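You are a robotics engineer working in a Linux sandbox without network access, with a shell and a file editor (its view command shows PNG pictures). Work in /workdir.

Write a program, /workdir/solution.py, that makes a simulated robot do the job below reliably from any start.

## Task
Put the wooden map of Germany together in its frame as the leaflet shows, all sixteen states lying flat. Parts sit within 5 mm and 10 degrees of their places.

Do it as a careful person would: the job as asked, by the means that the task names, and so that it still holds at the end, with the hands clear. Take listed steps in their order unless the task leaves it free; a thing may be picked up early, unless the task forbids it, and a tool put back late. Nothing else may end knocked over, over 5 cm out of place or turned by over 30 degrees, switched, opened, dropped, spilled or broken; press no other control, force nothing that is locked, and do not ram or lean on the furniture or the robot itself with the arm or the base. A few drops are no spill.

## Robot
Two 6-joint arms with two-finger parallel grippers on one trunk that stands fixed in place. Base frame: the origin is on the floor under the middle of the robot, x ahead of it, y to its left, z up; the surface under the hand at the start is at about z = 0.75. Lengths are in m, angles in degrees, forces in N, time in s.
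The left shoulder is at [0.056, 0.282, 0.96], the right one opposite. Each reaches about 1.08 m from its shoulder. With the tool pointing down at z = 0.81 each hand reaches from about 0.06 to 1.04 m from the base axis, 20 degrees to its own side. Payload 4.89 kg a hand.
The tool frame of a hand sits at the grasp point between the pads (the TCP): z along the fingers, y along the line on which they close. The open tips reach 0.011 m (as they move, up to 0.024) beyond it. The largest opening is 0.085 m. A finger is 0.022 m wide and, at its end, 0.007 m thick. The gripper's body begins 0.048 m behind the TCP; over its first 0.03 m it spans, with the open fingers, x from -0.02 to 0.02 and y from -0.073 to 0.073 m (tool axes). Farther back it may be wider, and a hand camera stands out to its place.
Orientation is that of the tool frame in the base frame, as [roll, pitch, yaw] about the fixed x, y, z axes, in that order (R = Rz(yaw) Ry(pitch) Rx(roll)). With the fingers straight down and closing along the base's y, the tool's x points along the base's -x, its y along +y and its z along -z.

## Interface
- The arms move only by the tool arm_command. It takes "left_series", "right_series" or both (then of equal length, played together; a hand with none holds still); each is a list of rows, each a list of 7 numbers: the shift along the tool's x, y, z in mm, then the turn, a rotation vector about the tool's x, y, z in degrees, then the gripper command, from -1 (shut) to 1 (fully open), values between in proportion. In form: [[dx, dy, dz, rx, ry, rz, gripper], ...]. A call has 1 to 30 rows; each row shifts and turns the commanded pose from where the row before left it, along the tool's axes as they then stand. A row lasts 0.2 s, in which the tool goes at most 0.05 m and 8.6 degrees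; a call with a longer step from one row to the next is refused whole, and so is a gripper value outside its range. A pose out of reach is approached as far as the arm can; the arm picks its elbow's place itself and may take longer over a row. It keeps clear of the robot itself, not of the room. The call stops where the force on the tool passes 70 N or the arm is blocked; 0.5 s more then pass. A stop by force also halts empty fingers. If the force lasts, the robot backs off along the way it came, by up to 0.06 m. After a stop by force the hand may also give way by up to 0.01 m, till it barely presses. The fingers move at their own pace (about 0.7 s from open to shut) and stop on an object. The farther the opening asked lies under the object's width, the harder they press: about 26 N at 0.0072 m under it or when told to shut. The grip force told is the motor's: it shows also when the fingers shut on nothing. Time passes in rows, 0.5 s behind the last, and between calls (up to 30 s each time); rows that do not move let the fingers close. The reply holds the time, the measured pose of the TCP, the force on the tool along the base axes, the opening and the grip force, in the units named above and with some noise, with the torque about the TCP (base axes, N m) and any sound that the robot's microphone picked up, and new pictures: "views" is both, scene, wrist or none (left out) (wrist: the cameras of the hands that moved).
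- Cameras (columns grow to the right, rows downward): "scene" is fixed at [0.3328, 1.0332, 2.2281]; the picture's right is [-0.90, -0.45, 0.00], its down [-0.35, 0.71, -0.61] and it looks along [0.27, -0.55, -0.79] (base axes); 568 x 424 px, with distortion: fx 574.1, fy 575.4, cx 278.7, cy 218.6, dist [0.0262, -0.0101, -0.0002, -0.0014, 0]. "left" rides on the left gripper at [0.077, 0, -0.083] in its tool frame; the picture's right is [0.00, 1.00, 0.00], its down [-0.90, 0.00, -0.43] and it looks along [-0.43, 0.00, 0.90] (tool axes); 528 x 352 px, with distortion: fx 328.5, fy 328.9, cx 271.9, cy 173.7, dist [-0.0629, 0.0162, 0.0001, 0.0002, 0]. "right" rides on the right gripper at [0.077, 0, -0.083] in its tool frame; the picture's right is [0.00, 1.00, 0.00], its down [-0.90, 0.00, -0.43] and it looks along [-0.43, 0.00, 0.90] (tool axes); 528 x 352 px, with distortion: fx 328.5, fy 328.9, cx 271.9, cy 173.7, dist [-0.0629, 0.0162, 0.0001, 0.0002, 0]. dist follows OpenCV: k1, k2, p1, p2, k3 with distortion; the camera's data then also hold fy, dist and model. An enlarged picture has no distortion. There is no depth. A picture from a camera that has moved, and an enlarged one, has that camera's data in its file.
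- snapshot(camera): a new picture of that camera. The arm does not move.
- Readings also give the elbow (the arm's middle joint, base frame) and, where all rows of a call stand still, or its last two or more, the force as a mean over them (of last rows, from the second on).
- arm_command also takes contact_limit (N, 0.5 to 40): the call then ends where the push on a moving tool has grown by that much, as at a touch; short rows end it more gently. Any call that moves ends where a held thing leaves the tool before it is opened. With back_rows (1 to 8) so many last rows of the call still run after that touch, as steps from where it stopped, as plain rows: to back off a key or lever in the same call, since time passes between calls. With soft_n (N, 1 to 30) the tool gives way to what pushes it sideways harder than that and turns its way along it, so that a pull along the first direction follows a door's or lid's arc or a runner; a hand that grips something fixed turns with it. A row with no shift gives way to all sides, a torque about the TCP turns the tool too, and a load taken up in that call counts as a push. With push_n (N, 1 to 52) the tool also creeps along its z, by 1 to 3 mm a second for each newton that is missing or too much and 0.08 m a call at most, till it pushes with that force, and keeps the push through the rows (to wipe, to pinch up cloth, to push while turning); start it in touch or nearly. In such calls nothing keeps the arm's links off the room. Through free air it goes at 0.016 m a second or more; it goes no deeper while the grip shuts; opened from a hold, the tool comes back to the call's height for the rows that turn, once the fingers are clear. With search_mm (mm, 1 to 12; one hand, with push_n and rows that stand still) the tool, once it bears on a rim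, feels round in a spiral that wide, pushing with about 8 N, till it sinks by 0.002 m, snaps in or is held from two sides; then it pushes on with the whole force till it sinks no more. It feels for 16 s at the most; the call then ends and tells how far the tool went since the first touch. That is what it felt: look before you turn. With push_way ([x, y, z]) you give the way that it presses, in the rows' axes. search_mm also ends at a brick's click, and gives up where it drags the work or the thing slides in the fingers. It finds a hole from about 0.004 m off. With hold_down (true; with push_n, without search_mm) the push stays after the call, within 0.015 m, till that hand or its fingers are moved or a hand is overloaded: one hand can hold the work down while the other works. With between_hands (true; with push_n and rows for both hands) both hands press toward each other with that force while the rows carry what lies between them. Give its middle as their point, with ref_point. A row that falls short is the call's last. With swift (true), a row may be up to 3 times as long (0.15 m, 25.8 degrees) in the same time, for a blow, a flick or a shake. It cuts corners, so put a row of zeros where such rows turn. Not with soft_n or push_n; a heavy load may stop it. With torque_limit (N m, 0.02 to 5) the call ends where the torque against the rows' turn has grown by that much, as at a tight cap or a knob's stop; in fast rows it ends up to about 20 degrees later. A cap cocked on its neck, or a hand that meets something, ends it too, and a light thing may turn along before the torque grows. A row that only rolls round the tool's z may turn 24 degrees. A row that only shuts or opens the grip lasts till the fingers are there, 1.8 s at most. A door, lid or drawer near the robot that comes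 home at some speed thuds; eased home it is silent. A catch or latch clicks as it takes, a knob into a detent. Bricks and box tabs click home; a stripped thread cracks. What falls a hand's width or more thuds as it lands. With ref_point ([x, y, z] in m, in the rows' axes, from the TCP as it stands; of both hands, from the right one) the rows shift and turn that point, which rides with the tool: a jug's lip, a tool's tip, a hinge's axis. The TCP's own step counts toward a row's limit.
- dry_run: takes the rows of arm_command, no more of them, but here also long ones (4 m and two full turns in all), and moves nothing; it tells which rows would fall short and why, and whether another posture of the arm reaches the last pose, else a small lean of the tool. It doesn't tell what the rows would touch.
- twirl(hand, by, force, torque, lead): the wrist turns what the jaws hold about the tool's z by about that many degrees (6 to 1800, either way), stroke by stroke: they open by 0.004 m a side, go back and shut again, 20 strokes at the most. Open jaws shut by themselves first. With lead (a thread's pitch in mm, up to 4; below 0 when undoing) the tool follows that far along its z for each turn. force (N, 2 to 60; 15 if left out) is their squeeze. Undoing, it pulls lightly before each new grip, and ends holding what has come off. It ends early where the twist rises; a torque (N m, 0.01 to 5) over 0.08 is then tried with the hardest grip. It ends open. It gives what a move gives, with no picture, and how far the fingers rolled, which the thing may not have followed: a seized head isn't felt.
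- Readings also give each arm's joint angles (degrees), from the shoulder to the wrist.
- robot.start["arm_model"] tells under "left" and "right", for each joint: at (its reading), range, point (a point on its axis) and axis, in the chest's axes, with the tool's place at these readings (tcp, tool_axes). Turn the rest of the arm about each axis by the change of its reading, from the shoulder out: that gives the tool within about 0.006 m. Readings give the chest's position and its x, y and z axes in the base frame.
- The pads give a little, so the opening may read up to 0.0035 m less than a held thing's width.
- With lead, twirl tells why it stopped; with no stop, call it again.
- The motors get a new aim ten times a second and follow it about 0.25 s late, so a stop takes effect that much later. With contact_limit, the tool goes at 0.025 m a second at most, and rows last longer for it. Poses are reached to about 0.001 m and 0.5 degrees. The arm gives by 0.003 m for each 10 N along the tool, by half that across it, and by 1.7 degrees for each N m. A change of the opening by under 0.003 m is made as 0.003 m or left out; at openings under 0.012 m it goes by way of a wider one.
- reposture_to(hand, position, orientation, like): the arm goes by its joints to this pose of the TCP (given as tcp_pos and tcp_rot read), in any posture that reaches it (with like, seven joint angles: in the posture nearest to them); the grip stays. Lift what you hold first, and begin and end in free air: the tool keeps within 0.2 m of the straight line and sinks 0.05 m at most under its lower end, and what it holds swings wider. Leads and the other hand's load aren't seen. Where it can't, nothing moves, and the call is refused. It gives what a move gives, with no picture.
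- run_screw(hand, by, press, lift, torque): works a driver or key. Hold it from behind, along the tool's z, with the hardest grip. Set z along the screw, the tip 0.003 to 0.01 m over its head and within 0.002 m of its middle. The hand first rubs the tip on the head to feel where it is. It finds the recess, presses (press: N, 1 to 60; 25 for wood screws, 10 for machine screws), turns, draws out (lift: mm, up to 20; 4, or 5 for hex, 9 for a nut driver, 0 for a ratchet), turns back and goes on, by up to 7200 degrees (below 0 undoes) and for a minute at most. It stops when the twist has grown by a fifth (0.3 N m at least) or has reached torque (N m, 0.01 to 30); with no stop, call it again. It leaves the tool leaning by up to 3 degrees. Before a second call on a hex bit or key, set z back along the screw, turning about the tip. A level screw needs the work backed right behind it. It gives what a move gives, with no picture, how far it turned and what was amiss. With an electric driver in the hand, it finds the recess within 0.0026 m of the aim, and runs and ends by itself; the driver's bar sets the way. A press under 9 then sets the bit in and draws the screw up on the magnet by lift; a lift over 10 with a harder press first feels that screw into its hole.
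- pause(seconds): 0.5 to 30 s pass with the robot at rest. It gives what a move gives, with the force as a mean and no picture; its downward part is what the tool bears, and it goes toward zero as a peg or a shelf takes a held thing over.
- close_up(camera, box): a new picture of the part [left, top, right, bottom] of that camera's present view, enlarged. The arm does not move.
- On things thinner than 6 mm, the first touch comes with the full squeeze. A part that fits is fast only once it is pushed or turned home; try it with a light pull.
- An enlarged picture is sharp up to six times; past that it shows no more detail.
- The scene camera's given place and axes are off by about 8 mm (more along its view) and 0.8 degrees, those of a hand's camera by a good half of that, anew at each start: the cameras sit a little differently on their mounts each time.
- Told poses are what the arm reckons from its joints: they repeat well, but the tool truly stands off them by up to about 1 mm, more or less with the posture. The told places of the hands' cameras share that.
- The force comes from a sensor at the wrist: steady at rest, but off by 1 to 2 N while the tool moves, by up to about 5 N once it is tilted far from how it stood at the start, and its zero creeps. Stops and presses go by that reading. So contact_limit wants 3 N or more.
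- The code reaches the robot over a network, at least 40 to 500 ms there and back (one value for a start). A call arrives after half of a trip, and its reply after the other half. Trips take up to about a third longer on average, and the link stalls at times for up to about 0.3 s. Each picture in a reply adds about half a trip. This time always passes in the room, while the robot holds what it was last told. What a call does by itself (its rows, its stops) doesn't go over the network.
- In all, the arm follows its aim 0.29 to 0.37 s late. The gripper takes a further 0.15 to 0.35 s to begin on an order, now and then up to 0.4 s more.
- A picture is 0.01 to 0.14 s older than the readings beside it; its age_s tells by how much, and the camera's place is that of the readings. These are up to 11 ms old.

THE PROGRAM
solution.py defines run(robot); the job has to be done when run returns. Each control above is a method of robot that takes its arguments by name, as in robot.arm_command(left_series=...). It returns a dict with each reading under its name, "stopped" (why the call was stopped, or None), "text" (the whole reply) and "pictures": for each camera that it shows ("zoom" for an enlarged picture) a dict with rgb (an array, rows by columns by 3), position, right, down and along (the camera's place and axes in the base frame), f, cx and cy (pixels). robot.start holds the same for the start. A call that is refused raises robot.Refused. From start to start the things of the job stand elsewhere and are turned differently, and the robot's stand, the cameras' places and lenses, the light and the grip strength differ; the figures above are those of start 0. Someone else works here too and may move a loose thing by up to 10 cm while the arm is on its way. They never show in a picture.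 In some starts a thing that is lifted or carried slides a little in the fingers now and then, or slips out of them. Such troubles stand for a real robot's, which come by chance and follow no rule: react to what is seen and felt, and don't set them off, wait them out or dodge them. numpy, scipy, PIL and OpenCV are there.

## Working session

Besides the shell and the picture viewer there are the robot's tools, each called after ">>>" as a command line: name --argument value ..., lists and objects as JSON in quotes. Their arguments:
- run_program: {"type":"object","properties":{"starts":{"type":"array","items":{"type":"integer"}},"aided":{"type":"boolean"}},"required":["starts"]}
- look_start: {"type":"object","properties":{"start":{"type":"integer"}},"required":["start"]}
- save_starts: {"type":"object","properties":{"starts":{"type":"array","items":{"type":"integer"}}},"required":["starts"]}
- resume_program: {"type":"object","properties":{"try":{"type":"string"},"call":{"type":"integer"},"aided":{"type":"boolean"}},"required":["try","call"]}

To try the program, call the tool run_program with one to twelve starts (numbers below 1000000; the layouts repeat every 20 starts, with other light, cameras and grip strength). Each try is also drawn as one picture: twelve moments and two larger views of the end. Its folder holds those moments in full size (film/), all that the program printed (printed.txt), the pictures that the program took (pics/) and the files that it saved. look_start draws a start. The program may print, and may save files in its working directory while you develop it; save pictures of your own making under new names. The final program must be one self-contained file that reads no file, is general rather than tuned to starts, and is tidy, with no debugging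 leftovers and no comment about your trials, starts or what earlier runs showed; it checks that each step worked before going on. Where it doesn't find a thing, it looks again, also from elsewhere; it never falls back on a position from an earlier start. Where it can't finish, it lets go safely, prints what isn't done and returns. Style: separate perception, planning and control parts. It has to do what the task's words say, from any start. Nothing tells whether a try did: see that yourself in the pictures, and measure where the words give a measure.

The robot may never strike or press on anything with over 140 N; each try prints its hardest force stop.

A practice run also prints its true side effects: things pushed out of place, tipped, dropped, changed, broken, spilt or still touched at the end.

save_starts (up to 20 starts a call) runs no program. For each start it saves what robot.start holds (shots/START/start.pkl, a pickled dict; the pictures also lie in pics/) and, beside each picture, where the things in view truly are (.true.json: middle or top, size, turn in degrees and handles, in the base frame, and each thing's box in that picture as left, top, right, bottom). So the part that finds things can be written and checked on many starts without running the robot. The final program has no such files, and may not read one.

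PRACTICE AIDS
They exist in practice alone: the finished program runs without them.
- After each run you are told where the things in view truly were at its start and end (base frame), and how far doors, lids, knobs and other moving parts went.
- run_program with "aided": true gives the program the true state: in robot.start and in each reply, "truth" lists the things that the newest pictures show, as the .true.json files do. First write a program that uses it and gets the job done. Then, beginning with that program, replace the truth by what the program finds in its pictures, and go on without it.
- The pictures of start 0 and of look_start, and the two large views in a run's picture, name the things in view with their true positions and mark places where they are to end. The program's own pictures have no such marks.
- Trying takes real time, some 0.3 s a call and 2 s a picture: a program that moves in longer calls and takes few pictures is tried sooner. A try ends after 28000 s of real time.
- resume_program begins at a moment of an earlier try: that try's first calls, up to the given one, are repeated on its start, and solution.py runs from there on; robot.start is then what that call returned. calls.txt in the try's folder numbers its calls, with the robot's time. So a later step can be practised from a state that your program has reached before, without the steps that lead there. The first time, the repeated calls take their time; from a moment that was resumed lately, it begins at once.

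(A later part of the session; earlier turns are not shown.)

```bash
cd /workdir && cat parts/5_job.py
```

```text
# ======================================================================================================
# The job
# ======================================================================================================

HOVER_HEIGHT = 10.0      # of a part's underside over its place, for the last look
CREDIBLE = 0.7
FRAME_SLACK = (3, 3, 3, 0.6, 0.6, 0.6)
SEATED_SLACK = (0.3, 0.3, 0.05, 0.05, 0.05, 0.3)

# Where the cameras are turned to in search of loose parts, in map coordinates, for the right hand.
SURVEY_SPOTS = ((290, -60), (290, 110), (470, 60), (290, 260), (470, -90), (470, 220), (120, -220))


class FrameLost(Interrupted):
    """The frame is not where it was last seen."""


class Job:
    """Knows where things are, and takes the parts into the frame one by one."""

    def __init__(self, robot):
        self.left, self.right = self.arms = Arm(robot, "left"), Arm(robot, "right")
        self.frame = None
        self.loose = {}      # the poses of the parts that have been found and are not yet in the frame
        self.seated = {}     # the poses, in map coordinates, of the parts that are
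        self.vacated = []    # shapes and poses of the places that parts have been taken from

    # ---- Moving about ----

    def park(self, arm):
        outward = np.sign(arm.reach.base[1])
        spot = shifted(downward(0), arm.reach.base + (420, 60 * outward, 0))
        if norm((arm.aim - spot)[:3, 3]) > 20:
            arm.travel(spot, self.frame)

    def use(self, arm):
        self.park(self.right if arm is self.left else self.left)
        arm.set_jaws(APPROACH_OPENING)

    def nearest_arm(self, point):
        return min(self.arms, key=lambda arm: norm(arm.reach.base - point))

    def turn_to(self, arm, target, distance, heading=0.0, tilt=0.0):
        self.use(arm)
        arm.travel(viewpoint(arm.reach, arm.camera_in_tool, target, distance, heading, tilt), self.frame)

    def look_at(self, arm, target, distance, heading=0.0, tilt=0.0):
        self.turn_to(arm, target, distance, heading, tilt)
        return arm.look()

    # ---- Finding things ----

    def seek_frame(self, arm):
        for x, y in ((690, 0), (690, 150), (690, -150), (540, 0), (820, 0)):
            frame = find_frame(self.look_at(arm, (x, y, TABLE_HEIGHT), 430, tilt=12), self.seated)
            if frame:
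                self.frame = frame.pose
                return
        raise Interrupted("the frame is not to be seen")

    def calibrate_camera(self, arm):
        """Looks at the empty frame from several sides, to learn how the camera sits on the hand."""
        sightings = []
        for heading, tilt, distance in ((0, -15, 300), (70, 10, 290), (0, 20, 230), (-70, 10, 290)) * 2:
            view = self.look_at(arm, transform(self.frame, (0, -20, 0)), distance, heading, tilt)
            frame = find_frame(view)
            if frame and sightings and norm((frame.pose - self.frame)[:2, 3]) > 25:
                sightings = []
            if frame:
                self.frame = frame.pose
                sightings.append((view.told_pose, inv(view.pose) @ frame.pose))
            else:
                self.seek_frame(arm)
            if len(sightings) == 4:
                arm.correction, self.frame = calibrate(sightings, self.frame)
                return
        raise Interrupted("the frame is not seen well enough to calibrate the cameras")

    def unclaimed(self, places, on_frame):
        """Which places are free of the parts that are known."""
        points = at_height(places, TABLE_HEIGHT)
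        free = np.ones(len(places), bool)
        if not on_frame:
            free &= (np.abs(transform(inv(self.frame), points)[:, :2]) > np.array(FRAME_SIZE[:2]) / 2).any(axis=1)
        for knob in self.knobs():
            free &= norm(places - knob[:2], axis=1) > 1.7 * KNOB_RADIUS
        return free

    def knobs(self, but=None):
        poses = {**self.loose, **{name: self.frame @ pose for name, pose in self.seated.items()}}
        return np.array([transform(pose, (0, 0, PART_HEIGHT - 3)) for name, pose in poses.items() if name != but])

    def recognise(self, arm, view, names, on_frame=False):
        """Notes which of the named parts lie in the view; small or doubtful ones get an enlarged look."""
        for surface in (TABLE_HEIGHT + 3, TABLE_HEIGHT + 11)[:1 + on_frame]:
            search = Search(view, surface)
            for name in sorted(set(names) - set(self.loose), key=lambda name: -PARTS[name].radius):
                shape = PARTS[name]
                for body, belief in find_part(search, shape, lambda places: self.unclaimed(places, on_frame)):
                    if belief < 0.85 or shape.is_small:
                        body, belief = self.examine(arm, shape, body.pose)
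                    if belief > CREDIBLE:
                        self.loose[name] = body.pose
                        break

    def examine(self, arm, shape, pose):
        """A lying part as an enlarged picture shows it, and how credible it is there."""
        view = arm.look(transform(pose, (0, 0, 10)), shape.radius + 14)
        body = locate_lying(view, shape, pose)
        return body, credibility(view, body)

    def survey(self, arm, names, spots):
        for x, y in spots:
            if all(name in self.loose for name in names):
                break
            x = -x if arm is self.left else x
            view = self.look_at(arm, transform(self.frame, (x, y, -FRAME_SIZE[2])), 290)
            self.recognise(arm, view, names)

    def seek_near(self, name, point):
        """Looks for a part round a point, from more than one side."""
        self.loose.pop(name, None)
        for offset, heading in (((0, 0), 0), ((60, 50), 30), ((-60, -50), -30), ((60, -50), -30), ((-60, 50), 30)):
            if name not in self.loose:
                target = np.r_[point[:2] + offset, TABLE_HEIGHT]
                arm = self.nearest_arm(target)
                self.recognise(arm, self.look_at(arm, target, 270, heading, 8), [name], on_frame=True)

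    def seek(self, name):
        """Looks for a part on the frame, then all over the table."""
        for y in (-70, 70):
            if name not in self.loose:
                target = transform(self.frame, (0, y, 0))
                arm = self.nearest_arm(target)
                self.recognise(arm, self.look_at(arm, target, 280, tilt=8), [name], on_frame=True)
        for spot, arm in product(SURVEY_SPOTS, self.arms):
            self.survey(arm, [name], [spot])

    def views_of(self, arm, shape, pose):
        """The hand's whole view, and for a small part an enlarged one as well."""
        return [arm.look()] + ([arm.look(transform(pose, (0, 0, 5)), 32)] if shape.is_small else [])

    def register(self, views, part):
        """Brings the poses of the frame and of the parts in it up to date, from views that show one more part."""
        frame = Body(FRAME, self.frame, FRAME_SLACK)
        others = {name: Body(PARTS[name], pose, SEATED_SLACK, parent=frame, sunk=True)
                  for name, pose in self.seated.items()}
        bodies = [frame, *others.values()]
        fit(views, bodies, reaches=(4, 2.5, 1.5, 0.8, 0.5, 0.4), others=[part])
        if sum(body.support * body.seen for body in bodies) < 0.5 * sum(body.seen for body in bodies):
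            raise FrameLost("the frame is not where it was")
        self.frame = frame.pose
        self.seated.update({name: other.local for name, other in others.items() if other.agrees()})
        return bodies

    # ---- Handling a part ----

    def choose(self, name, failed_headings):
        """The hand and transfer for a part, and whether that goes to its place or only to a stopover."""
        shape = PARTS[name]

        def best_to(places):
            options = [(arm, plan_transfer(arm.reach, arm.gripping_view, shape, self.loose[name], places,
                                           self.knobs(but=name), self.frame, failed_headings)) for arm in self.arms]
            return min((option for option in options if option[1]), key=lambda option: option[1].cost, default=None)

        yaws = range(0, 360, 30) if shape.is_peg else [0]
        direct = best_to([self.frame @ shape.home @ flat_pose(yaw=yaw) for yaw in yaws])
        if direct:
            return *direct, True
        clearings = [(PARTS[state], self.frame @ PARTS[state].home) for state in STATES if state not in self.seated]
        indirect = best_to(stopovers(shape, clearings + self.vacated, transform(self.frame, (0, -90, 0))))
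        if indirect:
            return *indirect, False
        raise Interrupted("no hand can take it")

    def take(self, arm, name, grasp):
        """Picks a part up by its knob; tells its pose in the tool frame."""
        self.use(arm)
        arm.travel(raised(self.loose[name] @ grasp, LOOK_HEIGHT), self.frame)
        body, belief = self.examine(arm, PARTS[name], self.loose[name])
        if belief < 0.6:
            raise Interrupted("it is not where it was")
        self.loose[name] = body.pose
        goal = body.pose @ grasp
        arm.follow([raised(goal, 20)], stride=12, rest=0)
        arm.sink(20, stride=3)
        if (arm.pose - goal)[2, 3] > 5:
            raise Interrupted("the fingers met something")
        arm.set_jaws(0)
        if not arm.holds_knob:
            raise Interrupted("the fingers missed the knob")
        in_hand = inv(arm.pose) @ body.pose
        self.vacated.append((body.shape, self.loose.pop(name)))
        return shifted(in_hand, (0, -transform(in_hand, (0, 0, 17))[1], 0))

    def carry(self, arm, in_hand, place):
        height = TABLE_HEIGHT + CARRY_HEIGHT
        arm.rise(height - (arm.pose @ in_hand)[2, 3])
        arm.travel(raised(place, height - place[2, 3]) @ inv(in_hand), self.frame)

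    def sight(self, arm, name, in_hand):
        """Measures the held part against the frame; tells its pose in the tool frame and its place."""
        if not arm.holds_knob:
            raise Interrupted("it has slipped out")
        shape = PARTS[name]
        views = self.views_of(arm, shape, arm.pose @ in_hand)
        body = locate_held(views, shape, arm.pose, in_hand)
        if not body.agrees(support=0.55):
            raise Interrupted("it is not seen in the fingers")
        self.register(views, body)
        yaw = yaw_of(inv(self.frame) @ body.pose) if shape.is_peg else 0.0
        return inv(arm.pose) @ body.pose, self.frame @ fitting_place(shape, self.seated, yaw)

    def insert(self, arm, name, in_hand):
        """Lowers the held part into its place."""
        def left_to_go():
            return (arm.pose @ in_hand - place)[2, 3]

        in_hand, place = self.sight(arm, name, in_hand)
        for _ in range(4):
            heights = max(HOVER_HEIGHT, left_to_go() - 8), HOVER_HEIGHT
            arm.follow([raised(place, height) @ inv(in_hand) for height in heights], stride=8)
            in_hand, place = self.sight(arm, name, in_hand)
            arm.align(raised(place, HOVER_HEIGHT) @ inv(in_hand), in_hand[:3, 3])
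            arm.sink(left_to_go() + 3, stride=1.0)
            if left_to_go() > 2.5 and PARTS[name].is_small and arm.holds_knob:
                arm.feel_for_hole()
            if left_to_go() < 2.5:
                return
        raise Interrupted("it does not go in")

    def let_go(self, arm):
        arm.set_jaws(RELEASE_OPENING)
        arm.rise(LOOK_HEIGHT)

    def check(self, arm, name):
        """Notes a part as seated if the hand's camera shows it lying flat in its place."""
        shape = PARTS[name]
        views = self.views_of(arm, shape, self.frame @ shape.home)
        others = self.register(views, Body(shape, self.frame @ shape.home, np.ones(6)))
        slack = (1.5, 1.5, 1.5, 1.5, 1.5, 3) if shape.is_small else (2, 2, 2, 3, 3, 2)
        body = fit_part(views, Body(shape, self.frame @ shape.home, slack, sunk=True), span=3, others=others)
        off = inv(self.frame @ shape.home) @ body.pose
        yaw = 0.0 if shape.is_peg else yaw_of(off)
        highest = transform(off, at_height(shape.outline, 0))[:, 2].max()
        if body.agrees() and norm(off[:2, 3]) < 3.5 and abs(yaw) < 7 and highest < 3:
            self.seated[name] = shape.home @ flat_pose(*off[:2, 3], 0, yaw)
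            return
        if body.agrees(support=0.7):
            self.loose[name] = body.pose
        raise Interrupted("it does not lie flat in its place")

    def set_down(self, arm):
        """Leaves whatever the hand holds on what lies beneath it, and takes the hand clear."""
        if arm.holds_knob:
            arm.sink(arm.pose[2, 3] - TABLE_HEIGHT - FINGER_TIP, stride=2)
        if arm.jaws == 0 or arm.pose[2, 3] < TABLE_HEIGHT + FINGER_TIP + CARRY_HEIGHT:
            self.let_go(arm)

    def move_part(self, name, failed_headings):
        """One try at bringing a part to its place, or to a stopover on the way there."""
        arm, transfer, direct = self.choose(name, failed_headings)
        heading = heading_of(self.loose[name] @ transfer.grasp)
        try:
            in_hand = self.take(arm, name, transfer.grasp)
        except Interrupted:
            failed_headings.append(heading)
            self.set_down(arm)
            self.seek_near(name, self.loose[name][:3, 3])
            raise
        origin = self.vacated[-1][1]
        try:
            self.carry(arm, in_hand, transfer.place)
            if direct:
                self.insert(arm, name, in_hand)
                self.let_go(arm)
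                self.check(arm, name)
            else:
                self.set_down(arm)
                self.loose[name] = transfer.place
        except Interrupted as trouble:
            failed_headings.append(heading)
            if arm.holds_knob:
                self.carry(arm, in_hand, origin)
            near = arm.pose[:3, 3]
            self.set_down(arm)
            if isinstance(trouble, FrameLost):
                self.seek_frame(arm)
            if name not in self.loose:
                self.seek_near(name, near)
            raise

    def put_in(self, name):
        failed_headings = []
        for _ in range(6):
            if name not in self.seated and name not in self.loose:
                self.seek(name)
            if name not in self.loose:
                return
            try:
                self.move_part(name, failed_headings)
            except Interrupted as trouble:
                print(f"{name}: {trouble}")

    def run(self):
        self.seek_frame(self.left)
        for arm in self.arms:
            self.calibrate_camera(arm)
            self.survey(arm, PARTS, SURVEY_SPOTS[:2])
        for spot, arm in product(SURVEY_SPOTS[2:], (self.right, self.left)):
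            self.survey(arm, PARTS, [spot])
        for name in PARTS:
            self.put_in(name)


def run(robot):
    job = Job(robot)
    try:
        job.run()
    except Interrupted as trouble:
        print(f"Stopped: {trouble}")
    for arm in job.arms:
        job.set_down(arm)
        job.park(arm)
    missing = [name for name in PARTS if name not in job.seated]
    print(f"Not in the frame: {', '.join(missing)}" if missing else "All sixteen states lie in the frame.")
```

```bash
cd /workdir && sed -n 150,311p parts/1_model.py | cut -c1-170
```

```text
    (-71.13, -118.53), (-64.87, -97.85), (-55.48, -84.09), (-76.15, -78.94), (-84.93, -81.30),
    (-94.81, -77.75), (-101.78, -60.85), (-98.54, -50.48), (-107.97, -40.23), (-101.52, -30.40),
    (-110.54, -13.71), (-113.50, -2.78), (-106.02, 12.71), (-111.67, 27.63), (-92.37, 31.58),
    (-85.39, 45.01), (-93.03, 57.23), (-84.85, 61.23), (-81.12, 85.01), (-85.62, 90.07), (-79.89, 101.87),
    (-61.25, 102.66), (-55.03, 94.78), (-48.27, 98.70), (-46.25, 109.33), (-38.77, 110.58),
    (-40.03, 122.30), (-45.65, 127.53), (-38.29, 134.99), (-26.90, 106.68), (3.48, 89.44), (12.17, 100.80),
    (20.83, 78.78), (45.78, 89.13), (68.13, 83.81), (83.18, 94.81), (28.45, 76.15), (43.18, 69.14),
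    (45.80, 39.54), (65.86, 31.49), (65.83, 22.15), (68.17, 12.50), (84.61, 10.44), (90.28, 16.82),
    (43.20, 17.88), (44.47, -0.83), (40.86, -5.16), (24.56, 0.78), (23.50, 11.13), (12.19, 12.52),
    (5.51, 20.88), (2.84, 35.51), (13.84, 41.48), (8.53, 69.11), (-13.11, 11.17), (-21.47, 11.17),
    (-25.79, 21.21), (-25.78, 29.48), (-33.77, 39.48), (-35.16, 54.53), (-50.00, 53.13), (-50.94, 42.07),
    (-61.86, 39.54), (-69.81, 53.21), (-43.80, 10.49), (-48.82, -1.84), (-58.12, -15.80), (-66.15, -7.18),
    (-78.30, -16.09), (-91.33, -28.57), (-58.84, -31.58), (-65.83, -40.12), (-53.80, -43.44),
    (-50.80, -60.15), (-49.14, -71.35), (-40.14, -66.46), (-33.82, -60.18), (-36.46, -39.43),
    (-23.91, -35.55), (-10.16, -22.82), (-13.80, -15.81), (-6.50, 0.81), (5.86, -33.47), (18.53, -32.42),
    (22.22, -25.82), (36.50, -26.81), (44.33, -18.99), (53.24, -7.15), (-20.25, -52.16), (-8.87, -62.95),
    (-0.16, -94.09), (-11.44, -106.46), (-8.48, -132.18), (-84.84, -55.11), (-76.87, -61.08),
    (-11.48, 95.47), (-40.14, 78.14), (73.15, 55.16),
])

# The border of each state as runs of corners, the place of its knob, and the colour of its paint.
STATES = {
    "Schleswig-Holstein": ("0-5 71-70 135 69 65-68", (-22.8, 130.0), (56, 77, 122)),
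    "Mecklenburg": ("5-15 75-72 70-71", (57.0, 109.7), (155, 126, 50)),
    "Brandenburg": ("15-19 83-76 72-75", (86.2, 29.7), (138, 52, 49)),
    "Saxony": ("19-25 125-127 85-84 80-83", (68.2, -3.3), (39, 86, 86)),
    "Bavaria": ("25-36 132-128 116-119 122-125", (23.5, -78.7), (90, 122, 155)),
    "Baden-Wuerttemberg": ("36-42 114-113 115-116 128-132", (-33.9, -91.1), (170, 157, 134)),
    "Rhineland-Palatinate": ("42-43 134-133 46-49 109-106 110-114", (-82.5, -38.1), (102, 70, 54)),
    "Saarland": ("43-46 133-134", (-87.4, -68.1), (86, 83, 84)),
    "North Rhine-Westphalia": ("49-55 103-96 104-109", (-69.9, 19.6), (152, 86, 48)),
    "Lower Saxony": ("55-65 69 135 70 72 76 93-90 94-103", (-12.0, 55.5), (49, 83, 51)),
    "Saxony-Anhalt": ("76-80 84-93", (30.9, 27.7), (89, 66, 108)),
    "Thuringia": ("90-85 127-122 119-121 94", (8.6, -8.7), (146, 95, 105)),
    "Hesse": ("96-94 121-115 113-110 106-104", (-32.8, -11.5), (160, 136, 104)),
}
# The city states are round pegs: the corner at the middle of each one's hole, and its colour.
CITIES = {
    "Berlin": (137, (165, 163, 163)),
    "Bremen": (136, (36, 33, 32)),
    "Hamburg": (135, (100, 38, 35)),
}
FRAME_COLOUR = (150, 110, 75)
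KNOB_COLOUR = (155, 128, 98)

# The leaflet's steps after the frame: the north, the south, the cities.
LEAFLET_STEPS = (
    ("North Rhine-Westphalia", "Saxony-Anhalt", "Brandenburg", "Lower Saxony", "Mecklenburg",
     "Schleswig-Holstein"),
    ("Bavaria", "Baden-Wuerttemberg", "Saarland", "Rhineland-Palatinate", "Hesse", "Thuringia", "Saxony"),
    ("Berlin", "Bremen", "Hamburg"),
)

LINE, BRINK, FOOT, KNOB = range(4)  # an engraved line; a wall's upper edge; its lower edge; a knob's top


@dataclass
class Shape:
    """What a camera can see of a rigid thing, in the thing's own coordinates."""
    name: str
    outline: np.ndarray   # of its top face, clockwise
    holes: list
    top: float            # height of the top face
    colour: np.ndarray
    points: np.ndarray    # dots on its edges
    outward: np.ndarray   # for each dot, the way off the face
    kind: np.ndarray
    wall: np.ndarray      # for each dot, the way to the other edge of its wall, along z
    home: np.ndarray = None   # a part's place in map coordinates
    is_peg: bool = False

    @property
    def radius(self):
        return norm(self.outline, axis=1).max()

    @property
    def is_small(self):
        return self.radius < SMALL_RADIUS


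def edge_arrays(groups):
    """Joins groups (points, normals, z, kind, wall) into the last four arrays of a Shape."""
    return (np.vstack([at_height(points, z) for points, _, z, _, _ in groups]),
            np.vstack([at_height(normals, 0) for _, normals, _, _, _ in groups]),
            np.concatenate([np.full(len(points), kind) for points, _, _, kind, _ in groups]),
            np.concatenate([np.full(len(points), wall, float) for points, _, _, _, wall in groups]))


def border_of(state):
    corners = []
    for span in STATES[state][0].split():
        first, _, last = span.partition("-")
        first, last = int(first), int(last or first)
        corners += range(first, last + 1) if last >= first else range(first, last - 1, -1)
    return corners


def city_holes():
    return [circle(HOLE_RADIUS, 12, CORNERS[corner]) for corner, _ in CITIES.values()]


def round_edge(radius, count):
    return circle(radius, count), circle(1.0, count)


def state_shape(name):
    _, knob, colour = STATES[name]
    outline = grown(CORNERS[border_of(name)], -HALF_GAP) - knob
    holes = [hole - knob for hole in city_holes() if depth_in(outline, hole - knob).max() > 0]
    is_small = norm(outline, axis=1).max() < SMALL_RADIUS
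    spacing = 0.7 if is_small else 1.3
    points, normals = dotted(sides_of(outline), spacing)
    for hole in holes:
        kept = depth_in(hole, points) < -1
        hole_points, hole_normals = dotted(sides_of(hole[::-1]), spacing)
        cut = depth_in(outline, hole_points) > 1
        points = np.vstack([points[kept], hole_points[cut]])
        normals = np.vstack([normals[kept], hole_normals[cut]])
    groups = [(points, normals, PLATE_THICKNESS, BRINK, -PLATE_THICKNESS)]
    if is_small:
        groups.append((*round_edge(KNOB_RADIUS - 0.1, 48), PART_HEIGHT - 1.8, KNOB, -15))
    return Shape(name, outline, holes, PLATE_THICKNESS, np.array(colour, float), *edge_arrays(groups),
                 home=flat_pose(*knob, -RECESS_DEPTH))


def peg_shape(name):
    corner, colour = CITIES[name]
    edges = edge_arrays([(*round_edge(PEG_RADIUS, 72), PLATE_THICKNESS, BRINK, -PLATE_THICKNESS),
                         (*round_edge(PEG_RADIUS, 72), 0.55, FOOT, PLATE_THICKNESS),
                         (*round_edge(KNOB_RADIUS - 0.05, 64), PART_HEIGHT - 0.95, KNOB, -15)])
    return Shape(name, circle(PEG_RADIUS, 24), [], PLATE_THICKNESS, np.array(colour, float), *edges,
                 home=flat_pose(*CORNERS[corner], -RECESS_DEPTH), is_peg=True)


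def frame_shape():
    width, length, height = FRAME_SIZE
    outline = np.array([(-1, 1), (1, 1), (1, -1), (-1, -1)]) * (width / 2, length / 2)
    recess = grown(CORNERS[:OUTER_CORNERS], HALF_GAP)
    sides = {side for state in STATES for side in sides_of(border_of(state))}
    shared = [(CORNERS[a], CORNERS[b]) for a, b in sorted(sides) if a < b and (b, a) in sides]
    lines, normals = dotted(shared, 2.0, margin=1.5)
    kept = depth_in(recess, lines) > 6
    for hole in city_holes():
        kept &= depth_in(hole, lines) < -1.5
    rings = dotted([side for hole in city_holes() for side in sides_of(hole)], 2.0)
    line_height = 0.2 - RECESS_DEPTH
    edges = edge_arrays([(lines[kept], normals[kept], line_height, LINE, 0),
                         (*rings, line_height, LINE, 0),
                         (*dotted(sides_of(recess[::-1]), 1.6), 0, BRINK, -RECESS_DEPTH),
                         (*dotted(sides_of(outline), 3.0, margin=3), 0, BRINK, -height)])
    return Shape("frame", outline, [recess], 0.0, np.array(FRAME_COLOUR, float), *edges)


FRAME = frame_shape()
PARTS = {name: state_shape(name) if name in STATES else peg_shape(name)
         for step in LEAFLET_STEPS for name in step}

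# The gripper in its tool frame, with the fingers nearly shut.
FINGER_TIP = 24.7
FINGER_HALF_WIDTH = 11.0
FINGER_THICKNESS = 7.0
POINTING_DOWN = pose_of(turn=(0, 180, 0))
```

```bash
cd /workdir && cat parts/2_perception.py
```

```text
# ======================================================================================================
# Perception
# ======================================================================================================

def camera_pose(picture):
    """The camera's pose as the robot tells it."""
    axes = np.column_stack([picture["right"], picture["down"], picture["along"]])
    pose = pose_of(np.array(picture["position"]) * 1000)
    pose[:3, :3] = Rotation.from_matrix(axes).as_matrix()
    return pose


def finger_blocks(opening):
    """Boxes in the tool frame that enclose the fingers."""
    blocks = []
    for side in (-1, 1):
        for half_width, inner, outer, back, front in ((11.5, -0.5, 8, -15, 25.5), (12, 5, 15, -25, 15),
                                                      (15, -1, 26, -50, -8), (19, 10, 48, -50, -22)):
            blocks.append(box_corners((-half_width, half_width),
                                      (side * (opening / 2 + inner), side * (opening / 2 + outer)),
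                                      (back, front)))
    return blocks


def knob_block(bottom=PLATE_THICKNESS):
    ring = circle(KNOB_RADIUS + 0.3, 12)
    return np.vstack([at_height(ring, bottom), at_height(ring, PART_HEIGHT)])


class View:
    """An undistorted picture from a hand's camera, with the camera's calibrated pose."""

    def __init__(self, picture, correction, tool, opening):
        self.rgb = np.float32(picture["rgb"])
        self.told_pose = camera_pose(picture)
        self.pose = self.told_pose @ correction
        self.tool = tool
        self.focal = picture["f"]
        self.centre = np.array([picture["cx"], picture["cy"]]) - 0.5
        self.fingers = self.blank()
        for block in finger_blocks(opening):
            self.paint_hull(self.fingers, transform(tool, block))

    def blank(self):
        return np.zeros(self.rgb.shape[:2], np.uint8)

    def project(self, points):
        local = transform(inv(self.pose), points)
        return local[..., :2] / np.maximum(local[..., 2:], 1) * self.focal + self.centre

    def pixels_per_mm(self, point):
        return self.focal / max(transform(inv(self.pose), point)[2], 30)

    def faces(self, body):
        return transform(inv(self.pose), body.pose[:3, 3])[2] > body.shape.radius / 2

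    def paint_hull(self, mask, points):
        pixels = np.clip(self.project(points), -2e4, 2e4)
        cv2.fillConvexPoly(mask, cv2.convexHull(np.int32(np.round(pixels))), 1)

    def paint_plate(self, mask, shape, pose, layers=4):
        for z in np.linspace(shape.top, 0, layers):
            layer = self.blank()
            for polygon, value in [(shape.outline, 1)] + [(hole, 0) for hole in shape.holes]:
                pixels = np.clip(self.project(transform(pose, at_height(polygon, z))), -2e4, 2e4)
                cv2.fillPoly(layer, [np.int32(np.round(pixels))], value)
            mask |= layer

    def sample(self, pixels):
        """The colours at a two-dimensional array of pixel places."""
        return cv2.remap(self.rgb, np.float32(pixels), None, cv2.INTER_LINEAR, borderMode=cv2.BORDER_REPLICATE)

    def shows(self, pixels, covered, margin=0):
        """Which pixels lie in the picture and off the covered area."""
        size = np.array(covered.shape[::-1])
        inside = ((pixels >= margin) & (pixels <= size - 1 - margin)).all(axis=-1)
        whole = np.clip(np.round(pixels), 0, size - 1).astype(int)
        return inside & (covered[whole[..., 1], whole[..., 0]] == 0)


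# ---- Fitting shapes to the edges in a picture ----------------------------------------------------------

class Body:
    """A shape at a supposed pose, with how far that may be off along and about its axes (mm, degrees)."""

    def __init__(self, shape, pose, slack, parent=None, held=False, sunk=False):
        self.shape = shape
        self.supposed = pose       # relative to the parent, if there is one
        self.local = pose
        self.slack = np.array(slack, float)
        self.parent = parent
        self.held = held
        self.sunk = sunk           # lies in the frame, so that the foot of its wall is hidden
        self.swell = 0.0           # blur and glow move all edges in or out by a fraction of a pixel
        self.seen = 0              # the number of its edge dots in view
        self.support = 0.0         # the share of those that lie on an edge in the picture

    @property
    def pose(self):
        return self.parent.pose @ self.local if self.parent else self.local

    def agrees(self, support=0.6, seen=25):
        return self.seen >= seen and self.support >= support


def widened(mask, pixels):
    size = 2 * int(round(pixels)) + 1
    return cv2.dilate(mask, cv2.getStructuringElement(cv2.MORPH_ELLIPSE, (size, size)))


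class Cover:
    """What hides what: the fingers hide all, a held part all else, knobs the plates, plates the frame."""

    def __init__(self, view, bodies):
        held, knobs, plates, tops = (view.blank() for _ in range(4))
        for body in bodies:
            if body.shape is not FRAME and view.faces(body):
                view.paint_hull(knobs, transform(body.pose, knob_block()))
                view.paint_plate(held if body.held else plates, body.shape, body.pose)
                view.paint_plate(tops, body.shape, body.pose, layers=1)
        self.view = view
        self.of_knobs = widened(view.fingers, 3)
        self.of_plates = self.of_knobs | widened(knobs | held, 2)
        self.of_rim = self.of_plates | widened(tops, 2)
        self.of_lines = self.of_plates | widened(plates, 4)

    def over(self, body, kind):
        if body.shape is FRAME:
            return self.of_lines if kind == LINE else self.of_rim
        if kind == KNOB:
            return self.of_knobs
        if body.held:
            knob = self.view.blank()
            self.view.paint_hull(knob, transform(body.pose, knob_block()))
            return self.of_knobs | widened(knob, 2)
        return self.of_plates


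class EdgeMatch:
    """A body's visible edge dots, each paired with the best edge in the picture across it."""

    def __init__(self, view, body, cover, reach):
        shape, pose = body.shape, body.pose
        pixels = view.project(transform(pose, shape.points))
        tangents = np.cross(shape.outward, (0, 0, 1))
        along = view.project(transform(pose, shape.points + 0.1 * tangents)) - pixels
        along /= np.maximum(norm(along, axis=1), 1e-9)[:, None]
        across = np.c_[-along[:, 1], along[:, 0]]
        off_face = view.project(transform(pose, shape.points + 0.1 * shape.outward)) - pixels
        across *= np.sign((across * off_face).sum(axis=1))[:, None]
        wall_ends = shape.points + np.outer(shape.wall, (0, 0, 1))
        wall = ((view.project(transform(pose, wall_ends)) - pixels) * across).sum(axis=1)

        visible = np.zeros(len(pixels), bool)
        for kind in np.unique(shape.kind):
            chosen = shape.kind == kind
            visible[chosen] = view.shows(pixels[chosen], cover.over(body, kind), margin=4)
        visible &= (shape.kind != FOOT) | ((wall < -3) & (not body.sunk))
        visible &= (shape.kind != KNOB) | (wall < 1)
        self.body, self.view = body, view
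        self.points, self.kind = shape.points[visible], shape.kind[visible]
        self.across, self.wall = across[visible], wall[visible]
        self.scale = view.pixels_per_mm(transform(pose, self.points.mean(axis=0))) if visible.any() else 1.0
        self.reach = max(1.5, reach * self.scale)
        self.targets, self.weights = pixels[visible], np.zeros(visible.sum())
        self.pixels = self.targets
        if visible.any():
            self.search(along[visible])

    def search(self, along):
        """Moves each target to the likeliest edge: a dark line, or where the face's own colour ends."""
        extent = 2 * int(np.ceil(self.reach + 4))
        offsets = np.arange(-extent, extent + 1) / 2
        grid = self.targets[:, None] + offsets[None, :, None] * self.across[:, None]
        profiles = sum(self.view.sample(grid + side * along[:, None]) for side in (-1.2, 0, 1.2)) / 3
        smooth = ndimage.gaussian_filter1d(profiles, 1.5, axis=1)
        level = norm(smooth, axis=2).max(axis=1, keepdims=True) + 30
        slope = np.gradient(smooth, axis=1) * 2
        strength = norm(slope, axis=2) / level
        is_line = self.kind == LINE
        curve = np.gradient(slope[is_line].sum(axis=2), axis=1) * 2
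        strength[is_line] = np.maximum(curve, 0) / level[is_line] / np.sqrt(3)

        face = smooth[:, :4].mean(axis=1, keepdims=True)
        unlike_face = norm(np.roll(smooth, 5, axis=1) - face, axis=2) / (norm(face, axis=2) + 30)
        first = np.where((self.kind == BRINK)[:, None], 0.15 + np.exp(-(unlike_face / 0.15) ** 2), 1)
        peaks = ((strength >= np.roll(strength, 1, axis=1)) & (strength > np.roll(strength, -1, axis=1))
                 & (np.abs(offsets) <= self.reach) & (strength > 0.012))
        score = peaks * first * strength / (strength + 0.06) * np.exp(-0.7 * (offsets / self.reach) ** 2)

        rows, best = np.arange(len(score)), np.clip(score.argmax(axis=1), 1, len(offsets) - 2)
        before, peak, after = (strength[rows, best + k] for k in (-1, 0, 1))
        fraction = np.clip(0.5 * (before - after) / np.minimum(before - 2 * peak + after, -1e-9), -1, 1)
        self.targets = self.targets + (offsets[best] + fraction / 2)[:, None] * self.across
        self.weights = (score.max(axis=1) > 0) * (peak / (peak + 0.03)) ** 2
        self.weights *= np.where((self.wall > 0.2) & (self.wall < 2.5), 0.4, 1)

    def best_shift(self, span):
        """The level shift of the body, by up to span (mm), that lays all its dots on edges at once."""
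        steps = np.arange(-span, span + 0.01, max(0.25, 0.7 / self.scale))
        shifts = at_height(box_corners(steps, steps), 0)
        middle = transform(self.body.pose, self.points.mean(axis=0))
        moves = self.view.project(middle + shifts) - self.view.project(middle)
        half = max(1.0, 0.25 * self.scale) * self.across
        inner, outer = (np.log(self.view.sample(self.pixels + side * half + moves[:, None]) + 20) for side in (-1, 1))
        contrast = norm(outer - inner, axis=2)
        score = (contrast / (contrast + 0.2)).mean(axis=1) - 0.04 * (norm(shifts, axis=1) / span) ** 2
        return shifts[score.argmax()]

    def misses(self):
        """How far, in pixels, each edge in the picture lies outside its dot."""
        pixels = self.view.project(transform(self.body.pose, self.points))
        return ((self.targets - pixels) * self.across).sum(axis=1) - self.body.swell * (self.kind != LINE)

    def slopes(self, pose):
        """How far each dot moves across its edge per step along and about the axes of a pose."""
        points = transform(self.body.pose, self.points)
        x, y, z = transform(inv(self.view.pose), points).T
        du, dv = self.across.T
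        in_camera = np.c_[du, dv, -(du * x + dv * y) / z] * (self.view.focal / z)[:, None]
        pull = in_camera @ self.view.pose[:3, :3].T @ pose[:3, :3]
        return np.c_[pull, np.radians(np.cross(transform(inv(pose), points), pull))]

    def on_edge(self):
        return (self.weights > 0.03) & (np.abs(self.misses()) < max(0.8, 0.25 * self.scale))


def adjust(bodies, matches):
    """One robust Gauss-Newton step for the poses of all bodies."""
    swell_slack = 0.2
    first = {id(body): 7 * index for index, body in enumerate(bodies)}
    normal, pull = np.zeros((7 * len(bodies),) * 2), np.zeros(7 * len(bodies))
    for body in bodies:
        own = first[id(body)] + np.arange(7)
        off = np.r_[step_of(inv(body.supposed) @ body.local), body.swell]
        stiffness = 1 / np.r_[body.slack, swell_slack] ** 2
        normal[own, own] += stiffness
        pull[own] -= stiffness * off
    for match in matches:
        body, misses = match.body, match.misses()
        columns = list(first[id(body)] + np.arange(7))
        slopes = np.c_[match.slopes(body.pose), match.kind != LINE]
        if body.parent:
            columns += list(first[id(body.parent)] + np.arange(6))
            slopes = np.c_[slopes, match.slopes(body.parent.pose)]
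        edge_noise = np.hypot(0.5, 0.2 * match.scale)
        weights = match.weights / (1 + (misses / (match.reach / 3)) ** 2) ** 2 / edge_noise ** 2
        normal[np.ix_(columns, columns)] += slopes.T @ (slopes * weights[:, None])
        pull[columns] += slopes.T @ (weights * misses)
    steps = np.linalg.solve(normal, pull).reshape(-1, 7)
    for body, step in zip(bodies, steps):
        body.local = stepped(body.local, step[:6])
        body.swell += step[6]


def snap(view, body, span, others=()):
    """Shifts a body to where it best meets the edges, as the start for a fit."""
    match = EdgeMatch(view, body, Cover(view, [body, *others]), 0)
    if len(match.points) > 10:
        body.local = shifted(body.local, match.best_shift(span))


def fit(views, bodies, reaches=(2.5, 1.5, 0.8, 0.4), others=()):
    """Moves the bodies onto the edges in the views, looking less far (mm) for edges in each round."""
    for reach in reaches:
        covers = [Cover(view, [*bodies, *others]) for view in views]
        matches = [EdgeMatch(cover.view, body, cover, reach) for cover in covers for body in bodies]
        for _ in range(4):
            adjust(bodies, matches)
    for body in bodies:
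        own = [match for match in matches if match.body is body]
        on_edge = np.concatenate([match.on_edge() for match in own])
        of_knob = on_edge[np.concatenate([match.kind == KNOB for match in own])]
        body.seen, body.support = len(on_edge), on_edge.sum() / max(len(on_edge), 1)
        if len(of_knob) > 8:
            body.support = min(body.support, of_knob.mean() + 0.2)


def fit_part(views, body, span=0.0, others=()):
    """Fits one part that may be off by up to span (mm) from where it is supposed to be."""
    if span:
        snap(views[-1], body, span, others)
    fit(views, [body], (0.9, 0.6, 0.4) if body.shape.is_small else (1.5 + span / 2, 1.5, 0.8, 0.4), others)
    return body


def locate_held(views, shape, tool, in_hand):
    """The part in the fingers: where it is supposed to be, or else where it has slid and swung to."""
    slack = (0.7, 0.7, 0.3, 0.7, 0.7, 3) if shape.is_small else (1.5, 1.5, 1, 2, 2, 3)
    best = fit_part(views, Body(shape, tool @ in_hand, slack, held=True))
    if best.agrees(support=0.8):
        return best
    pinch = pose_of(transform(in_hand, (0, 0, 17)))
    merit = best.support
    for slide, swing in product((0, 2.5, 5, 8), (0, -7, 7, -15, 15, -25, 25)):
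        moved = tool @ pinch @ pose_of((0, 0, slide), (0, swing, 0)) @ inv(pinch) @ in_hand
        body = fit_part(views, Body(shape, moved, np.multiply(slack, 2), held=True), span=3)
        shift = norm((body.pose - moved)[:3, 3])
        if body.agrees() and body.support - 0.05 - 0.02 * shift > merit:
            best, merit = body, body.support - 0.05 - 0.02 * shift
    return best


# ---- Searching a picture for a shape -------------------------------------------------------------------

def colour_likeness(rgb, colour):
    """From 1 to 0: how well colours pass for a paint, under light of unknown strength and a slight cast."""
    ratio = np.log(rgb + 12) - np.log(colour + 12)
    brightness = ratio.mean(axis=-1)
    tint = norm(ratio - brightness[..., None], axis=-1)
    vividness = np.std(np.log(colour + 12))
    return np.exp(-(tint / (0.17 + 0.55 * vividness)) ** 2 - (brightness / 0.75) ** 2)


class Overhead:
    """A view redrawn as if seen from straight above, true to scale at one height."""
    DIRECTIONS = 8

    def __init__(self, view, low, high, z, cell):
        self.low, self.cell = low, cell
        xs, ys = (np.arange(a, b, cell / 2) - cell / 4 for a, b in zip(low, high))
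        fine = np.stack(np.broadcast_arrays(xs[None, :len(xs) // 2 * 2], ys[:len(ys) // 2 * 2, None], z), -1)
        pixels = view.project(fine)
        rgb = view.sample(pixels)
        self.rgb = cv2.resize(rgb, None, fx=0.5, fy=0.5, interpolation=cv2.INTER_AREA)
        self.shown = view.shows(pixels[::2, ::2], widened(view.fingers, 3), margin=1)
        self.edges = self.edge_maps(rgb)

    def edge_maps(self, fine_rgb):
        """For each direction of an edge's normal, from 0 to 1: how clearly such an edge passes by."""
        smooth = np.log(cv2.GaussianBlur(fine_rgb, (0, 0), 1.0) + 20)
        dx, dy = (cv2.Sobel(smooth, cv2.CV_32F, *order) / 4 for order in ((1, 0), (0, 1)))
        cosine, sine = (dx * dx - dy * dy).sum(axis=2), (2 * dx * dy).sum(axis=2)
        power = np.hypot(cosine, sine) + 1e-9
        strength = power / (power + 0.12 ** 2)
        maps = []
        for angle in 2 * np.pi * np.arange(self.DIRECTIONS) / self.DIRECTIONS:
            aligned = np.maximum((cosine * np.cos(angle) + sine * np.sin(angle)) / power, 0)
            spread = cv2.dilate(np.float32(strength * aligned ** 2), np.ones((3, 3), np.uint8))
            coarse = cv2.resize(spread, None, fx=0.5, fy=0.5, interpolation=cv2.INTER_AREA)
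            maps.append(np.where(self.shown, coarse, 0.25))
        return np.float32(maps)

    def likeness(self, colour):
        return np.float32(np.where(self.shown, colour_likeness(self.rgb, np.array(colour, float)), 0.3))

    def mean_around(self, values, radius):
        size = 2 * int(radius / self.cell) + 1
        return cv2.blur(values * self.shown, (size, size))

    def place_of(self, cells):
        rows, columns = np.divmod(cells, self.shown.shape[1])
        return self.low + np.c_[columns, rows] * self.cell

    def gather(self, maps, cells, offsets, layers=0):
        """For each cell, the mean of the maps at some offsets (mm) from it."""
        height, width = self.shown.shape
        columns, rows = np.round(offsets / self.cell).astype(int).T
        index = cells[:, None] + (layers * height * width + rows * width + columns)
        return maps.take(index, mode="wrap").mean(axis=1)

    def edge_score(self, cells, points, normals):
        angles = np.arctan2(normals[:, 1], normals[:, 0])
        layers = np.round(angles / np.pi * self.DIRECTIONS).astype(int) % self.DIRECTIONS
        return self.gather(self.edges, cells, points, layers)


class Search:
    """Finds likely poses of shapes that lie flat, in one view, on a surface at about a known height."""

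    def __init__(self, view, surface, cell=1.5, distance=480):
        height, width = view.fingers.shape
        rays = np.c_[(box_corners((0, width), (0, height)) - view.centre) / view.focal, np.ones(4)]
        rays = rays @ view.pose[:3, :3].T
        eye = view.pose[:3, 3]
        spread = rays[:, :2] * ((eye[2] - surface) / np.maximum(-rays[:, 2], 0.05))[:, None]
        spread = np.clip(spread, -distance, distance)
        low, high = eye[:2] + spread.min(axis=0) - 60, eye[:2] + spread.max(axis=0) + 60
        self.view, self.surface = view, surface
        self.plates = Overhead(view, low, high, surface + PLATE_THICKNESS, cell)
        self.knobs = Overhead(view, low, high, surface + PART_HEIGHT - 1, cell)

    def promising_cells(self, shape, paint):
        """Cells worth a closer look, and what the top of a knob at each of them counts."""
        plates, knobs = self.plates, self.knobs
        if shape is FRAME:
            promise = plates.mean_around(paint, 140)
            return np.flatnonzero(promise > 0.7 * promise.max()), 0
        top = knobs.likeness(shape.colour if shape.is_peg else KNOB_COLOUR)
        promising = knobs.mean_around(top, 4.5) > 0.15
        if not shape.is_small:
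            promising &= plates.mean_around(paint, 16) > 0.25
        cells = np.flatnonzero(promising)
        knob_score = (knobs.edge_score(cells, *round_edge(KNOB_RADIUS, 16))
                      + knobs.gather(top, cells, circle(4.2, 8)))
        return cells, knob_score * (0.7 if shape.is_small else 0.15)

    def poses(self, shape, allowed=None, count=3):
        """The likeliest poses, best first; allowed tells for an array of places which may be taken."""
        plates = self.plates
        paint = plates.likeness(shape.colour)
        cells, knob_score = self.promising_cells(shape, paint)
        knob_score = knob_score + np.zeros(len(cells))
        if allowed is not None:
            kept = allowed(plates.place_of(cells))
            cells, knob_score = cells[kept], knob_score[kept]
        if shape is not FRAME:
            kept = np.argsort(-knob_score)[:1200]
            cells, knob_score = cells[kept], knob_score[kept]
        if len(cells) == 0:
            return []
        dots = np.flatnonzero(shape.kind == BRINK)
        dots = dots[::max(1, len(dots) // (120 if shape is FRAME else 50))]
        turns = 1 if shape.is_peg else int(2 * np.pi * shape.radius / (1.8 * plates.cell))
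        best, best_yaw = np.full(len(cells), -1.0), np.zeros(len(cells))
        for yaw in np.arange(turns) * 360 / turns:
            turn = flat_pose(yaw=yaw)[:2, :2].T
            points, normals = shape.points[dots, :2] @ turn, shape.outward[dots, :2] @ turn
            score = (plates.edge_score(cells, points, normals)
                     + 0.6 * plates.gather(paint, cells, (points - 1.3 * plates.cell * normals)[::2])
                     - 0.3 * plates.gather(paint, cells, (points + 2.5 * plates.cell * normals)[::2]))
            best_yaw = np.where(score > best, yaw, best_yaw)
            best = np.maximum(score, best)
        best += knob_score

        places, found = plates.place_of(cells), []
        z = self.surface + PLATE_THICKNESS - shape.top
        while len(found) < count and best.max() > 0.55:
            top = best.argmax()
            found.append(flat_pose(*places[top], z, best_yaw[top]))
            best[norm(places - places[top], axis=1) < 5] = -1
        return found


def face_colour(view, body):
    """The colour that the view shows where the body's paint should be."""
    shape = body.shape
    if shape.is_peg:
        points = np.vstack([at_height(circle(4.8, 24), PART_HEIGHT), at_height(circle(7.6, 24), shape.top)])
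    else:
        points = (shape.points - 2.0 * shape.outward)[shape.kind == BRINK]
    pixels = view.project(transform(body.pose, points))
    pixels = pixels[view.shows(pixels, view.fingers)]
    return np.median(view.sample(pixels[None])[0], axis=0) if len(pixels) else np.zeros(3)


def knob_colour(view, body):
    pixels = view.project(transform(body.pose, at_height(circle(3.0, 12), PART_HEIGHT)))
    return np.median(view.sample(pixels[None])[0], axis=0)


def credibility(view, body):
    """From 0 to 1: how well the edges and colours in a view bear out a fitted part."""
    shape = body.shape
    colours = colour_likeness(face_colour(view, body), shape.colour)
    if shape.is_small and not shape.is_peg:
        colours = min(colours, colour_likeness(knob_colour(view, body), np.array(KNOB_COLOUR, float)))
    in_view = min(1.0, body.seen / ((0.25 if shape.is_peg else 0.45) * len(shape.points)))
    return body.support * in_view * min(1.0, colours / 0.35)


LYING_SLACK = (5, 5, 2.5, 0.5, 0.5, 6)


def locate_lying(view, shape, pose):
    """A part that lies near a pose. A small one shows its distance poorly, so it is put on the nearest surface."""
    body = fit_part([view], Body(shape, pose, LYING_SLACK), span=5)
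    surface = min(SURFACES, key=lambda z: abs(z - body.pose[2, 3]))
    if shape.is_small and lean_of(body.pose) < 2:
        ray = body.pose[:3, 3] - view.pose[:3, 3]
        place = body.pose[:3, 3] + ray * (surface - body.pose[2, 3]) / ray[2]
        body = fit_part([view], Body(shape, flat_pose(*place, yaw_of(body.pose)), (2, 2, 0.3, 0.2, 0.2, 6)))
    return body


def find_part(search, shape, allowed):
    """The ways in which the part may lie in a searched view, each with its credibility, best first."""
    found = []
    for pose in search.poses(shape, allowed):
        body = Body(shape, pose, LYING_SLACK)
        fit([search.view], [body])
        belief = credibility(search.view, body)
        if belief > 0.85:
            return [(body, belief)]
        if belief > (0.5 if shape.is_small else 0.6):
            found.append((body, belief))
    return sorted(found, key=lambda pair: -pair[1])


def find_frame(view, parts_in_frame=()):
    """The frame, wherever it lies in the view, or None."""
    search = Search(view, TABLE_HEIGHT + FRAME_SIZE[2] - PLATE_THICKNESS, cell=4.0)
    for pose in search.poses(FRAME):
        frame = Body(FRAME, pose, (8, 8, 8, 1, 1, 2))
        covering = [Body(PARTS[name], PARTS[name].home, np.ones(6), parent=frame) for name in parts_in_frame]
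        fit([view], [frame], reaches=(9, 7, 5, 3, 2, 1, 0.5), others=covering)
        if frame.agrees(seen=250):
            return frame
    return None


def calibrate(sightings, frame_guess):
    """The correction to a camera's told pose, and the frame's pose, that explain views of the frame.

    Each sighting is the camera's told pose and the frame's pose as seen from the camera.
    """
    level = flat_pose(*frame_guess[:2, 3], TABLE_HEIGHT + FRAME_SIZE[2], yaw_of(frame_guess))
    arm_error = np.array([0.5, 0.5, 0.5, 0.12, 0.12, 0.12])
    slack = np.array([7, 7, 7, 1, 1, 1, 50, 50, 1.5, 0.1, 0.1, 10])

    def misses(x):
        correction, frame = stepped(np.eye(4), x[:6]), stepped(level, x[6:])
        each = [step_of(inv(told @ correction) @ frame @ inv(seen)) / arm_error for told, seen in sightings]
        return np.concatenate([*each, x / slack])

    x = least_squares(misses, np.zeros(12), loss="soft_l1", f_scale=2).x
    return stepped(np.eye(4), x[:6]), stepped(level, x[6:])
```

```bash
cd /workdir && cat dev/hook.py ins.py sh.py; ls runs/009_start101
```

```text
# ---- development logging ----
import pickle as _pk, time as _tm
_LOG = []
_OUT = open("dev.txt", "w")
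def _p(*a):
    print(*a, file=_OUT, flush=True)
def _r(x, n=2):
    return np.round(x, n).tolist()
_T = [0.0, ""]
_read = Arm.read
def _read2(self, reply):
    _read(self, reply); _T[0] = reply["time"]; _T[1] = reply["text"] if "text" in reply else ""
Arm.read = _read2
_vinit = View.__init__
_VIEWS = []
_look = Arm.look
def _look2(self, point=None, radius=0.0):
    box = {}
    def init(v, picture, correction, tool, opening):
        _vinit(v, picture, correction, tool, opening)
        v.index = len(_VIEWS)
        pic = {k: x for k, x in picture.items() if k != "rgb"}
        pic["png"] = cv2.imencode(".png", picture["rgb"])[1]
        _VIEWS.append((pic, correction, tool, opening))
    View.__init__ = init
    try:
        return _look(self, point, radius)
    finally:
        View.__init__ = _vinit
Arm.look = _look2
_JOB = [None]
def _note(ctx, views, bodies, extra=None):
    job = _JOB[0]
    _LOG.append(dict(ctx=ctx, t=_T[0], views=[v.index for v in views], extra=extra, frame=job.frame, seated=dict(job.seated), loose=dict(job.loose),
                     bodies=[dict(name=b.shape.name, supposed=b.supposed, before=b.supposed, local=b.local, pose=b.pose, slack=b.slack, child=b.parent is not None,
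                                  held=b.held, sunk=b.sunk, seen=b.seen, support=b.support, swell=b.swell) for b in bodies]))
    return f"  [{len(_LOG)-1}] {ctx} v{views[0].index}"
def _wrapf(name, show):
    inner = globals()[name]
    def outer(*a, **k):
        r = inner(*a, **k); _p(show(a, k, r)); return r
    globals()[name] = outer
def _b(b):
    return f" {b.shape.name[:10]} sup {b.support:.2f}/{b.seen}"
def _off(b):
    return f" off {_r(step_of(inv(_JOB[0].frame @ b.shape.home) @ b.pose), 1)}"
_wrapf("locate_lying", lambda a, k, b: _note("lying", [a[0]], [b], a[2]) + _b(b) + f" cred {credibility(a[0], b):.2f} at {_r(b.pose[:3, 3], 1)} {yaw_of(b.pose):.1f} lean {lean_of(b.pose):.1f} moved {_r((b.pose - a[2])[:3, 3], 1)}")
def _held(a, k, b):
    new = inv(a[2]) @ b.pose
    return _note("held", a[0], [b], (a[2], a[3])) + _b(b) + f" slid {_r((new - a[3])[:3, 3])} {_r(step_of(new @ inv(a[3]))[3:], 1)}" + _off(b)
_wrapf("locate_held", _held)
_fit_part = fit_part
def fit_part(views, body, span=0.0, others=()):
    r = _fit_part(views, body, span, others)
    if body.sunk:
        _p(_note("check", views, [*others, body]) + _b(body) + _off(body))
    return r
def _wrap(cls, name, show=None):
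    if not hasattr(cls, name): return
    inner = getattr(cls, name)
    def outer(self, *a, **k):
        if cls is Job: _JOB[0] = self
        before = self.frame if cls is Job else self.pose
        try:
            result = inner(self, *a, **k)
        except Interrupted as e:
            _p(f"  !! {name}: {str(e)[:150]} t={_T[0]}" + (f" at {_r(self.pose[:3, 3], 0)} op {self.opening:.1f}" if cls is Arm else "")); raise
        if show: _p(show(self, a, result, before))
        return result
    setattr(cls, name, outer)
_wrap(Job, "register", lambda s, a, r, b: "   " + _note("register", a[0], r) + f" frame {r[0].support:.2f}/{r[0].seen} {_r(step_of(inv(b) @ s.frame), 1)} nb " + " ".join(f"{o.support:.1f}" for o in r[1:] if o.seen > 25))
_wrap(Job, "calibrate_camera", lambda s, a, r, b: f"calib {a[0].side} {_r(step_of(a[0].correction))} frame {_r(step_of(s.frame))}")
_wrap(Job, "recognise", lambda s, a, r, b: f"recognise {a[0].side} v{a[1].index} missing {[n[:8] for n in a[2] if n not in s.loose]} t={_T[0]}")
_wrap(Job, "choose", lambda s, a, r, b: f"== {a[0]} {r[0].side} cost {r[1].cost:.1f} tilt {180 - lean_of(r[1].grasp):.0f} heading {heading_of(s.loose[a[0]] @ r[1].grasp):.0f}->{heading_of(r[1].place @ r[1].grasp):.0f} direct {r[2]} t={_T[0]} cpu={_tm.process_time():.0f}")
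for _n in ("take", "carry", "sight", "insert", "check", "seek_frame"): _wrap(Job, _n)
_wrap(Arm, "follow")
_wrap(Arm, "align", lambda s, a, r, b: f"      align miss {_r(transform(s.pose, a[1]) - transform(a[0], a[1]))} rot {_r(step_of(s.pose @ inv(a[0]))[3:], 1)} aim {_r((s.aim - s.pose)[:3, 3], 1)}")
_wrap(Arm, "sink", lambda s, a, r, b: f"      sink {a[0]:.1f} went {_r((s.pose - b)[:3, 3])} left {a[0] + (s.pose - b)[2, 3]:.1f} F {_r(s.force, 1)} op {s.opening:.1f}")
_wrap(Arm, "feel_for_hole", lambda s, a, r, b: f"      search went {_r((s.pose - b)[:3, 3])} F {_r(s.force, 1)} {_T[1][:300]!r}")
_run = run
def run(robot):
    began = _tm.time()
    try:
        _run(robot)
    finally:
        _pk.dump((_VIEWS, _LOG), open("log.pkl", "wb"))
        print(f"robot time {_T[0]:.0f}, real {_tm.time() - began:.0f}, cpu {_tm.process_time():.0f}, pictures {len(_VIEWS)}")
import sys,re,glob
for f in sorted(glob.glob(f'runs/{sys.argv[1]}*/dev.txt')):
    print(f); name=''; al=None
    L=open(f).read().split('\n'); out=[]
    for l in L:
        if l.startswith('=='): name=l[3:11]; tilt=re.search(r'tilt (-?\d+)',l).group(1); out.append(f"\n {name:8} t{tilt:>2}")
        if 'align miss' in l: al=1; out.append(' | '+l.strip()[11:].replace(', ',','))
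        elif 'sink' in l and al:
            al=None; out.append(f" LEFT {float(re.search(r'left (-?[\d.]+)',l).group(1))-3:.1f}")
        elif 'search went' in l: out.append(' S'+l.split("'")[0].strip()[11:].replace(', ',','))
        elif '] check' in l: out.append(' => '+l.split('off')[1].replace(', ',','))
    t=''.join(out)
    if len(sys.argv)>2: t='\n'.join(x for x in t.split('\n') if re.search(sys.argv[2],x))
    print(t)
import sys; sys.path.insert(0,'dev')
from dbg import *
# sh.py run cols up entries...   (vN = raw view)
S=load(None); R=Run(S,sys.argv[1]); ims=[]; up=int(sys.argv[3])
for a in sys.argv[4:]:
    if a[0]=='v': ims.append(label(cv2.resize(R.view(int(a[1:])).rgb.astype('u1'),None,fx=up,fy=up,interpolation=cv2.INTER_CUBIC),a)); continue
    vs,bs,e=R.entry(int(a),'local')
    for v in vs: ims.append(label(overlay(S,v,bs,up),f"[{a}] {e['ctx']} v{v.index} {bs[-1].shape.name}"))
mont(ims,int(sys.argv[2]),'v/a.png')
calls.txt
dev.txt
film
film.png
log.pkl
pics
printed.txt
solution.py
```

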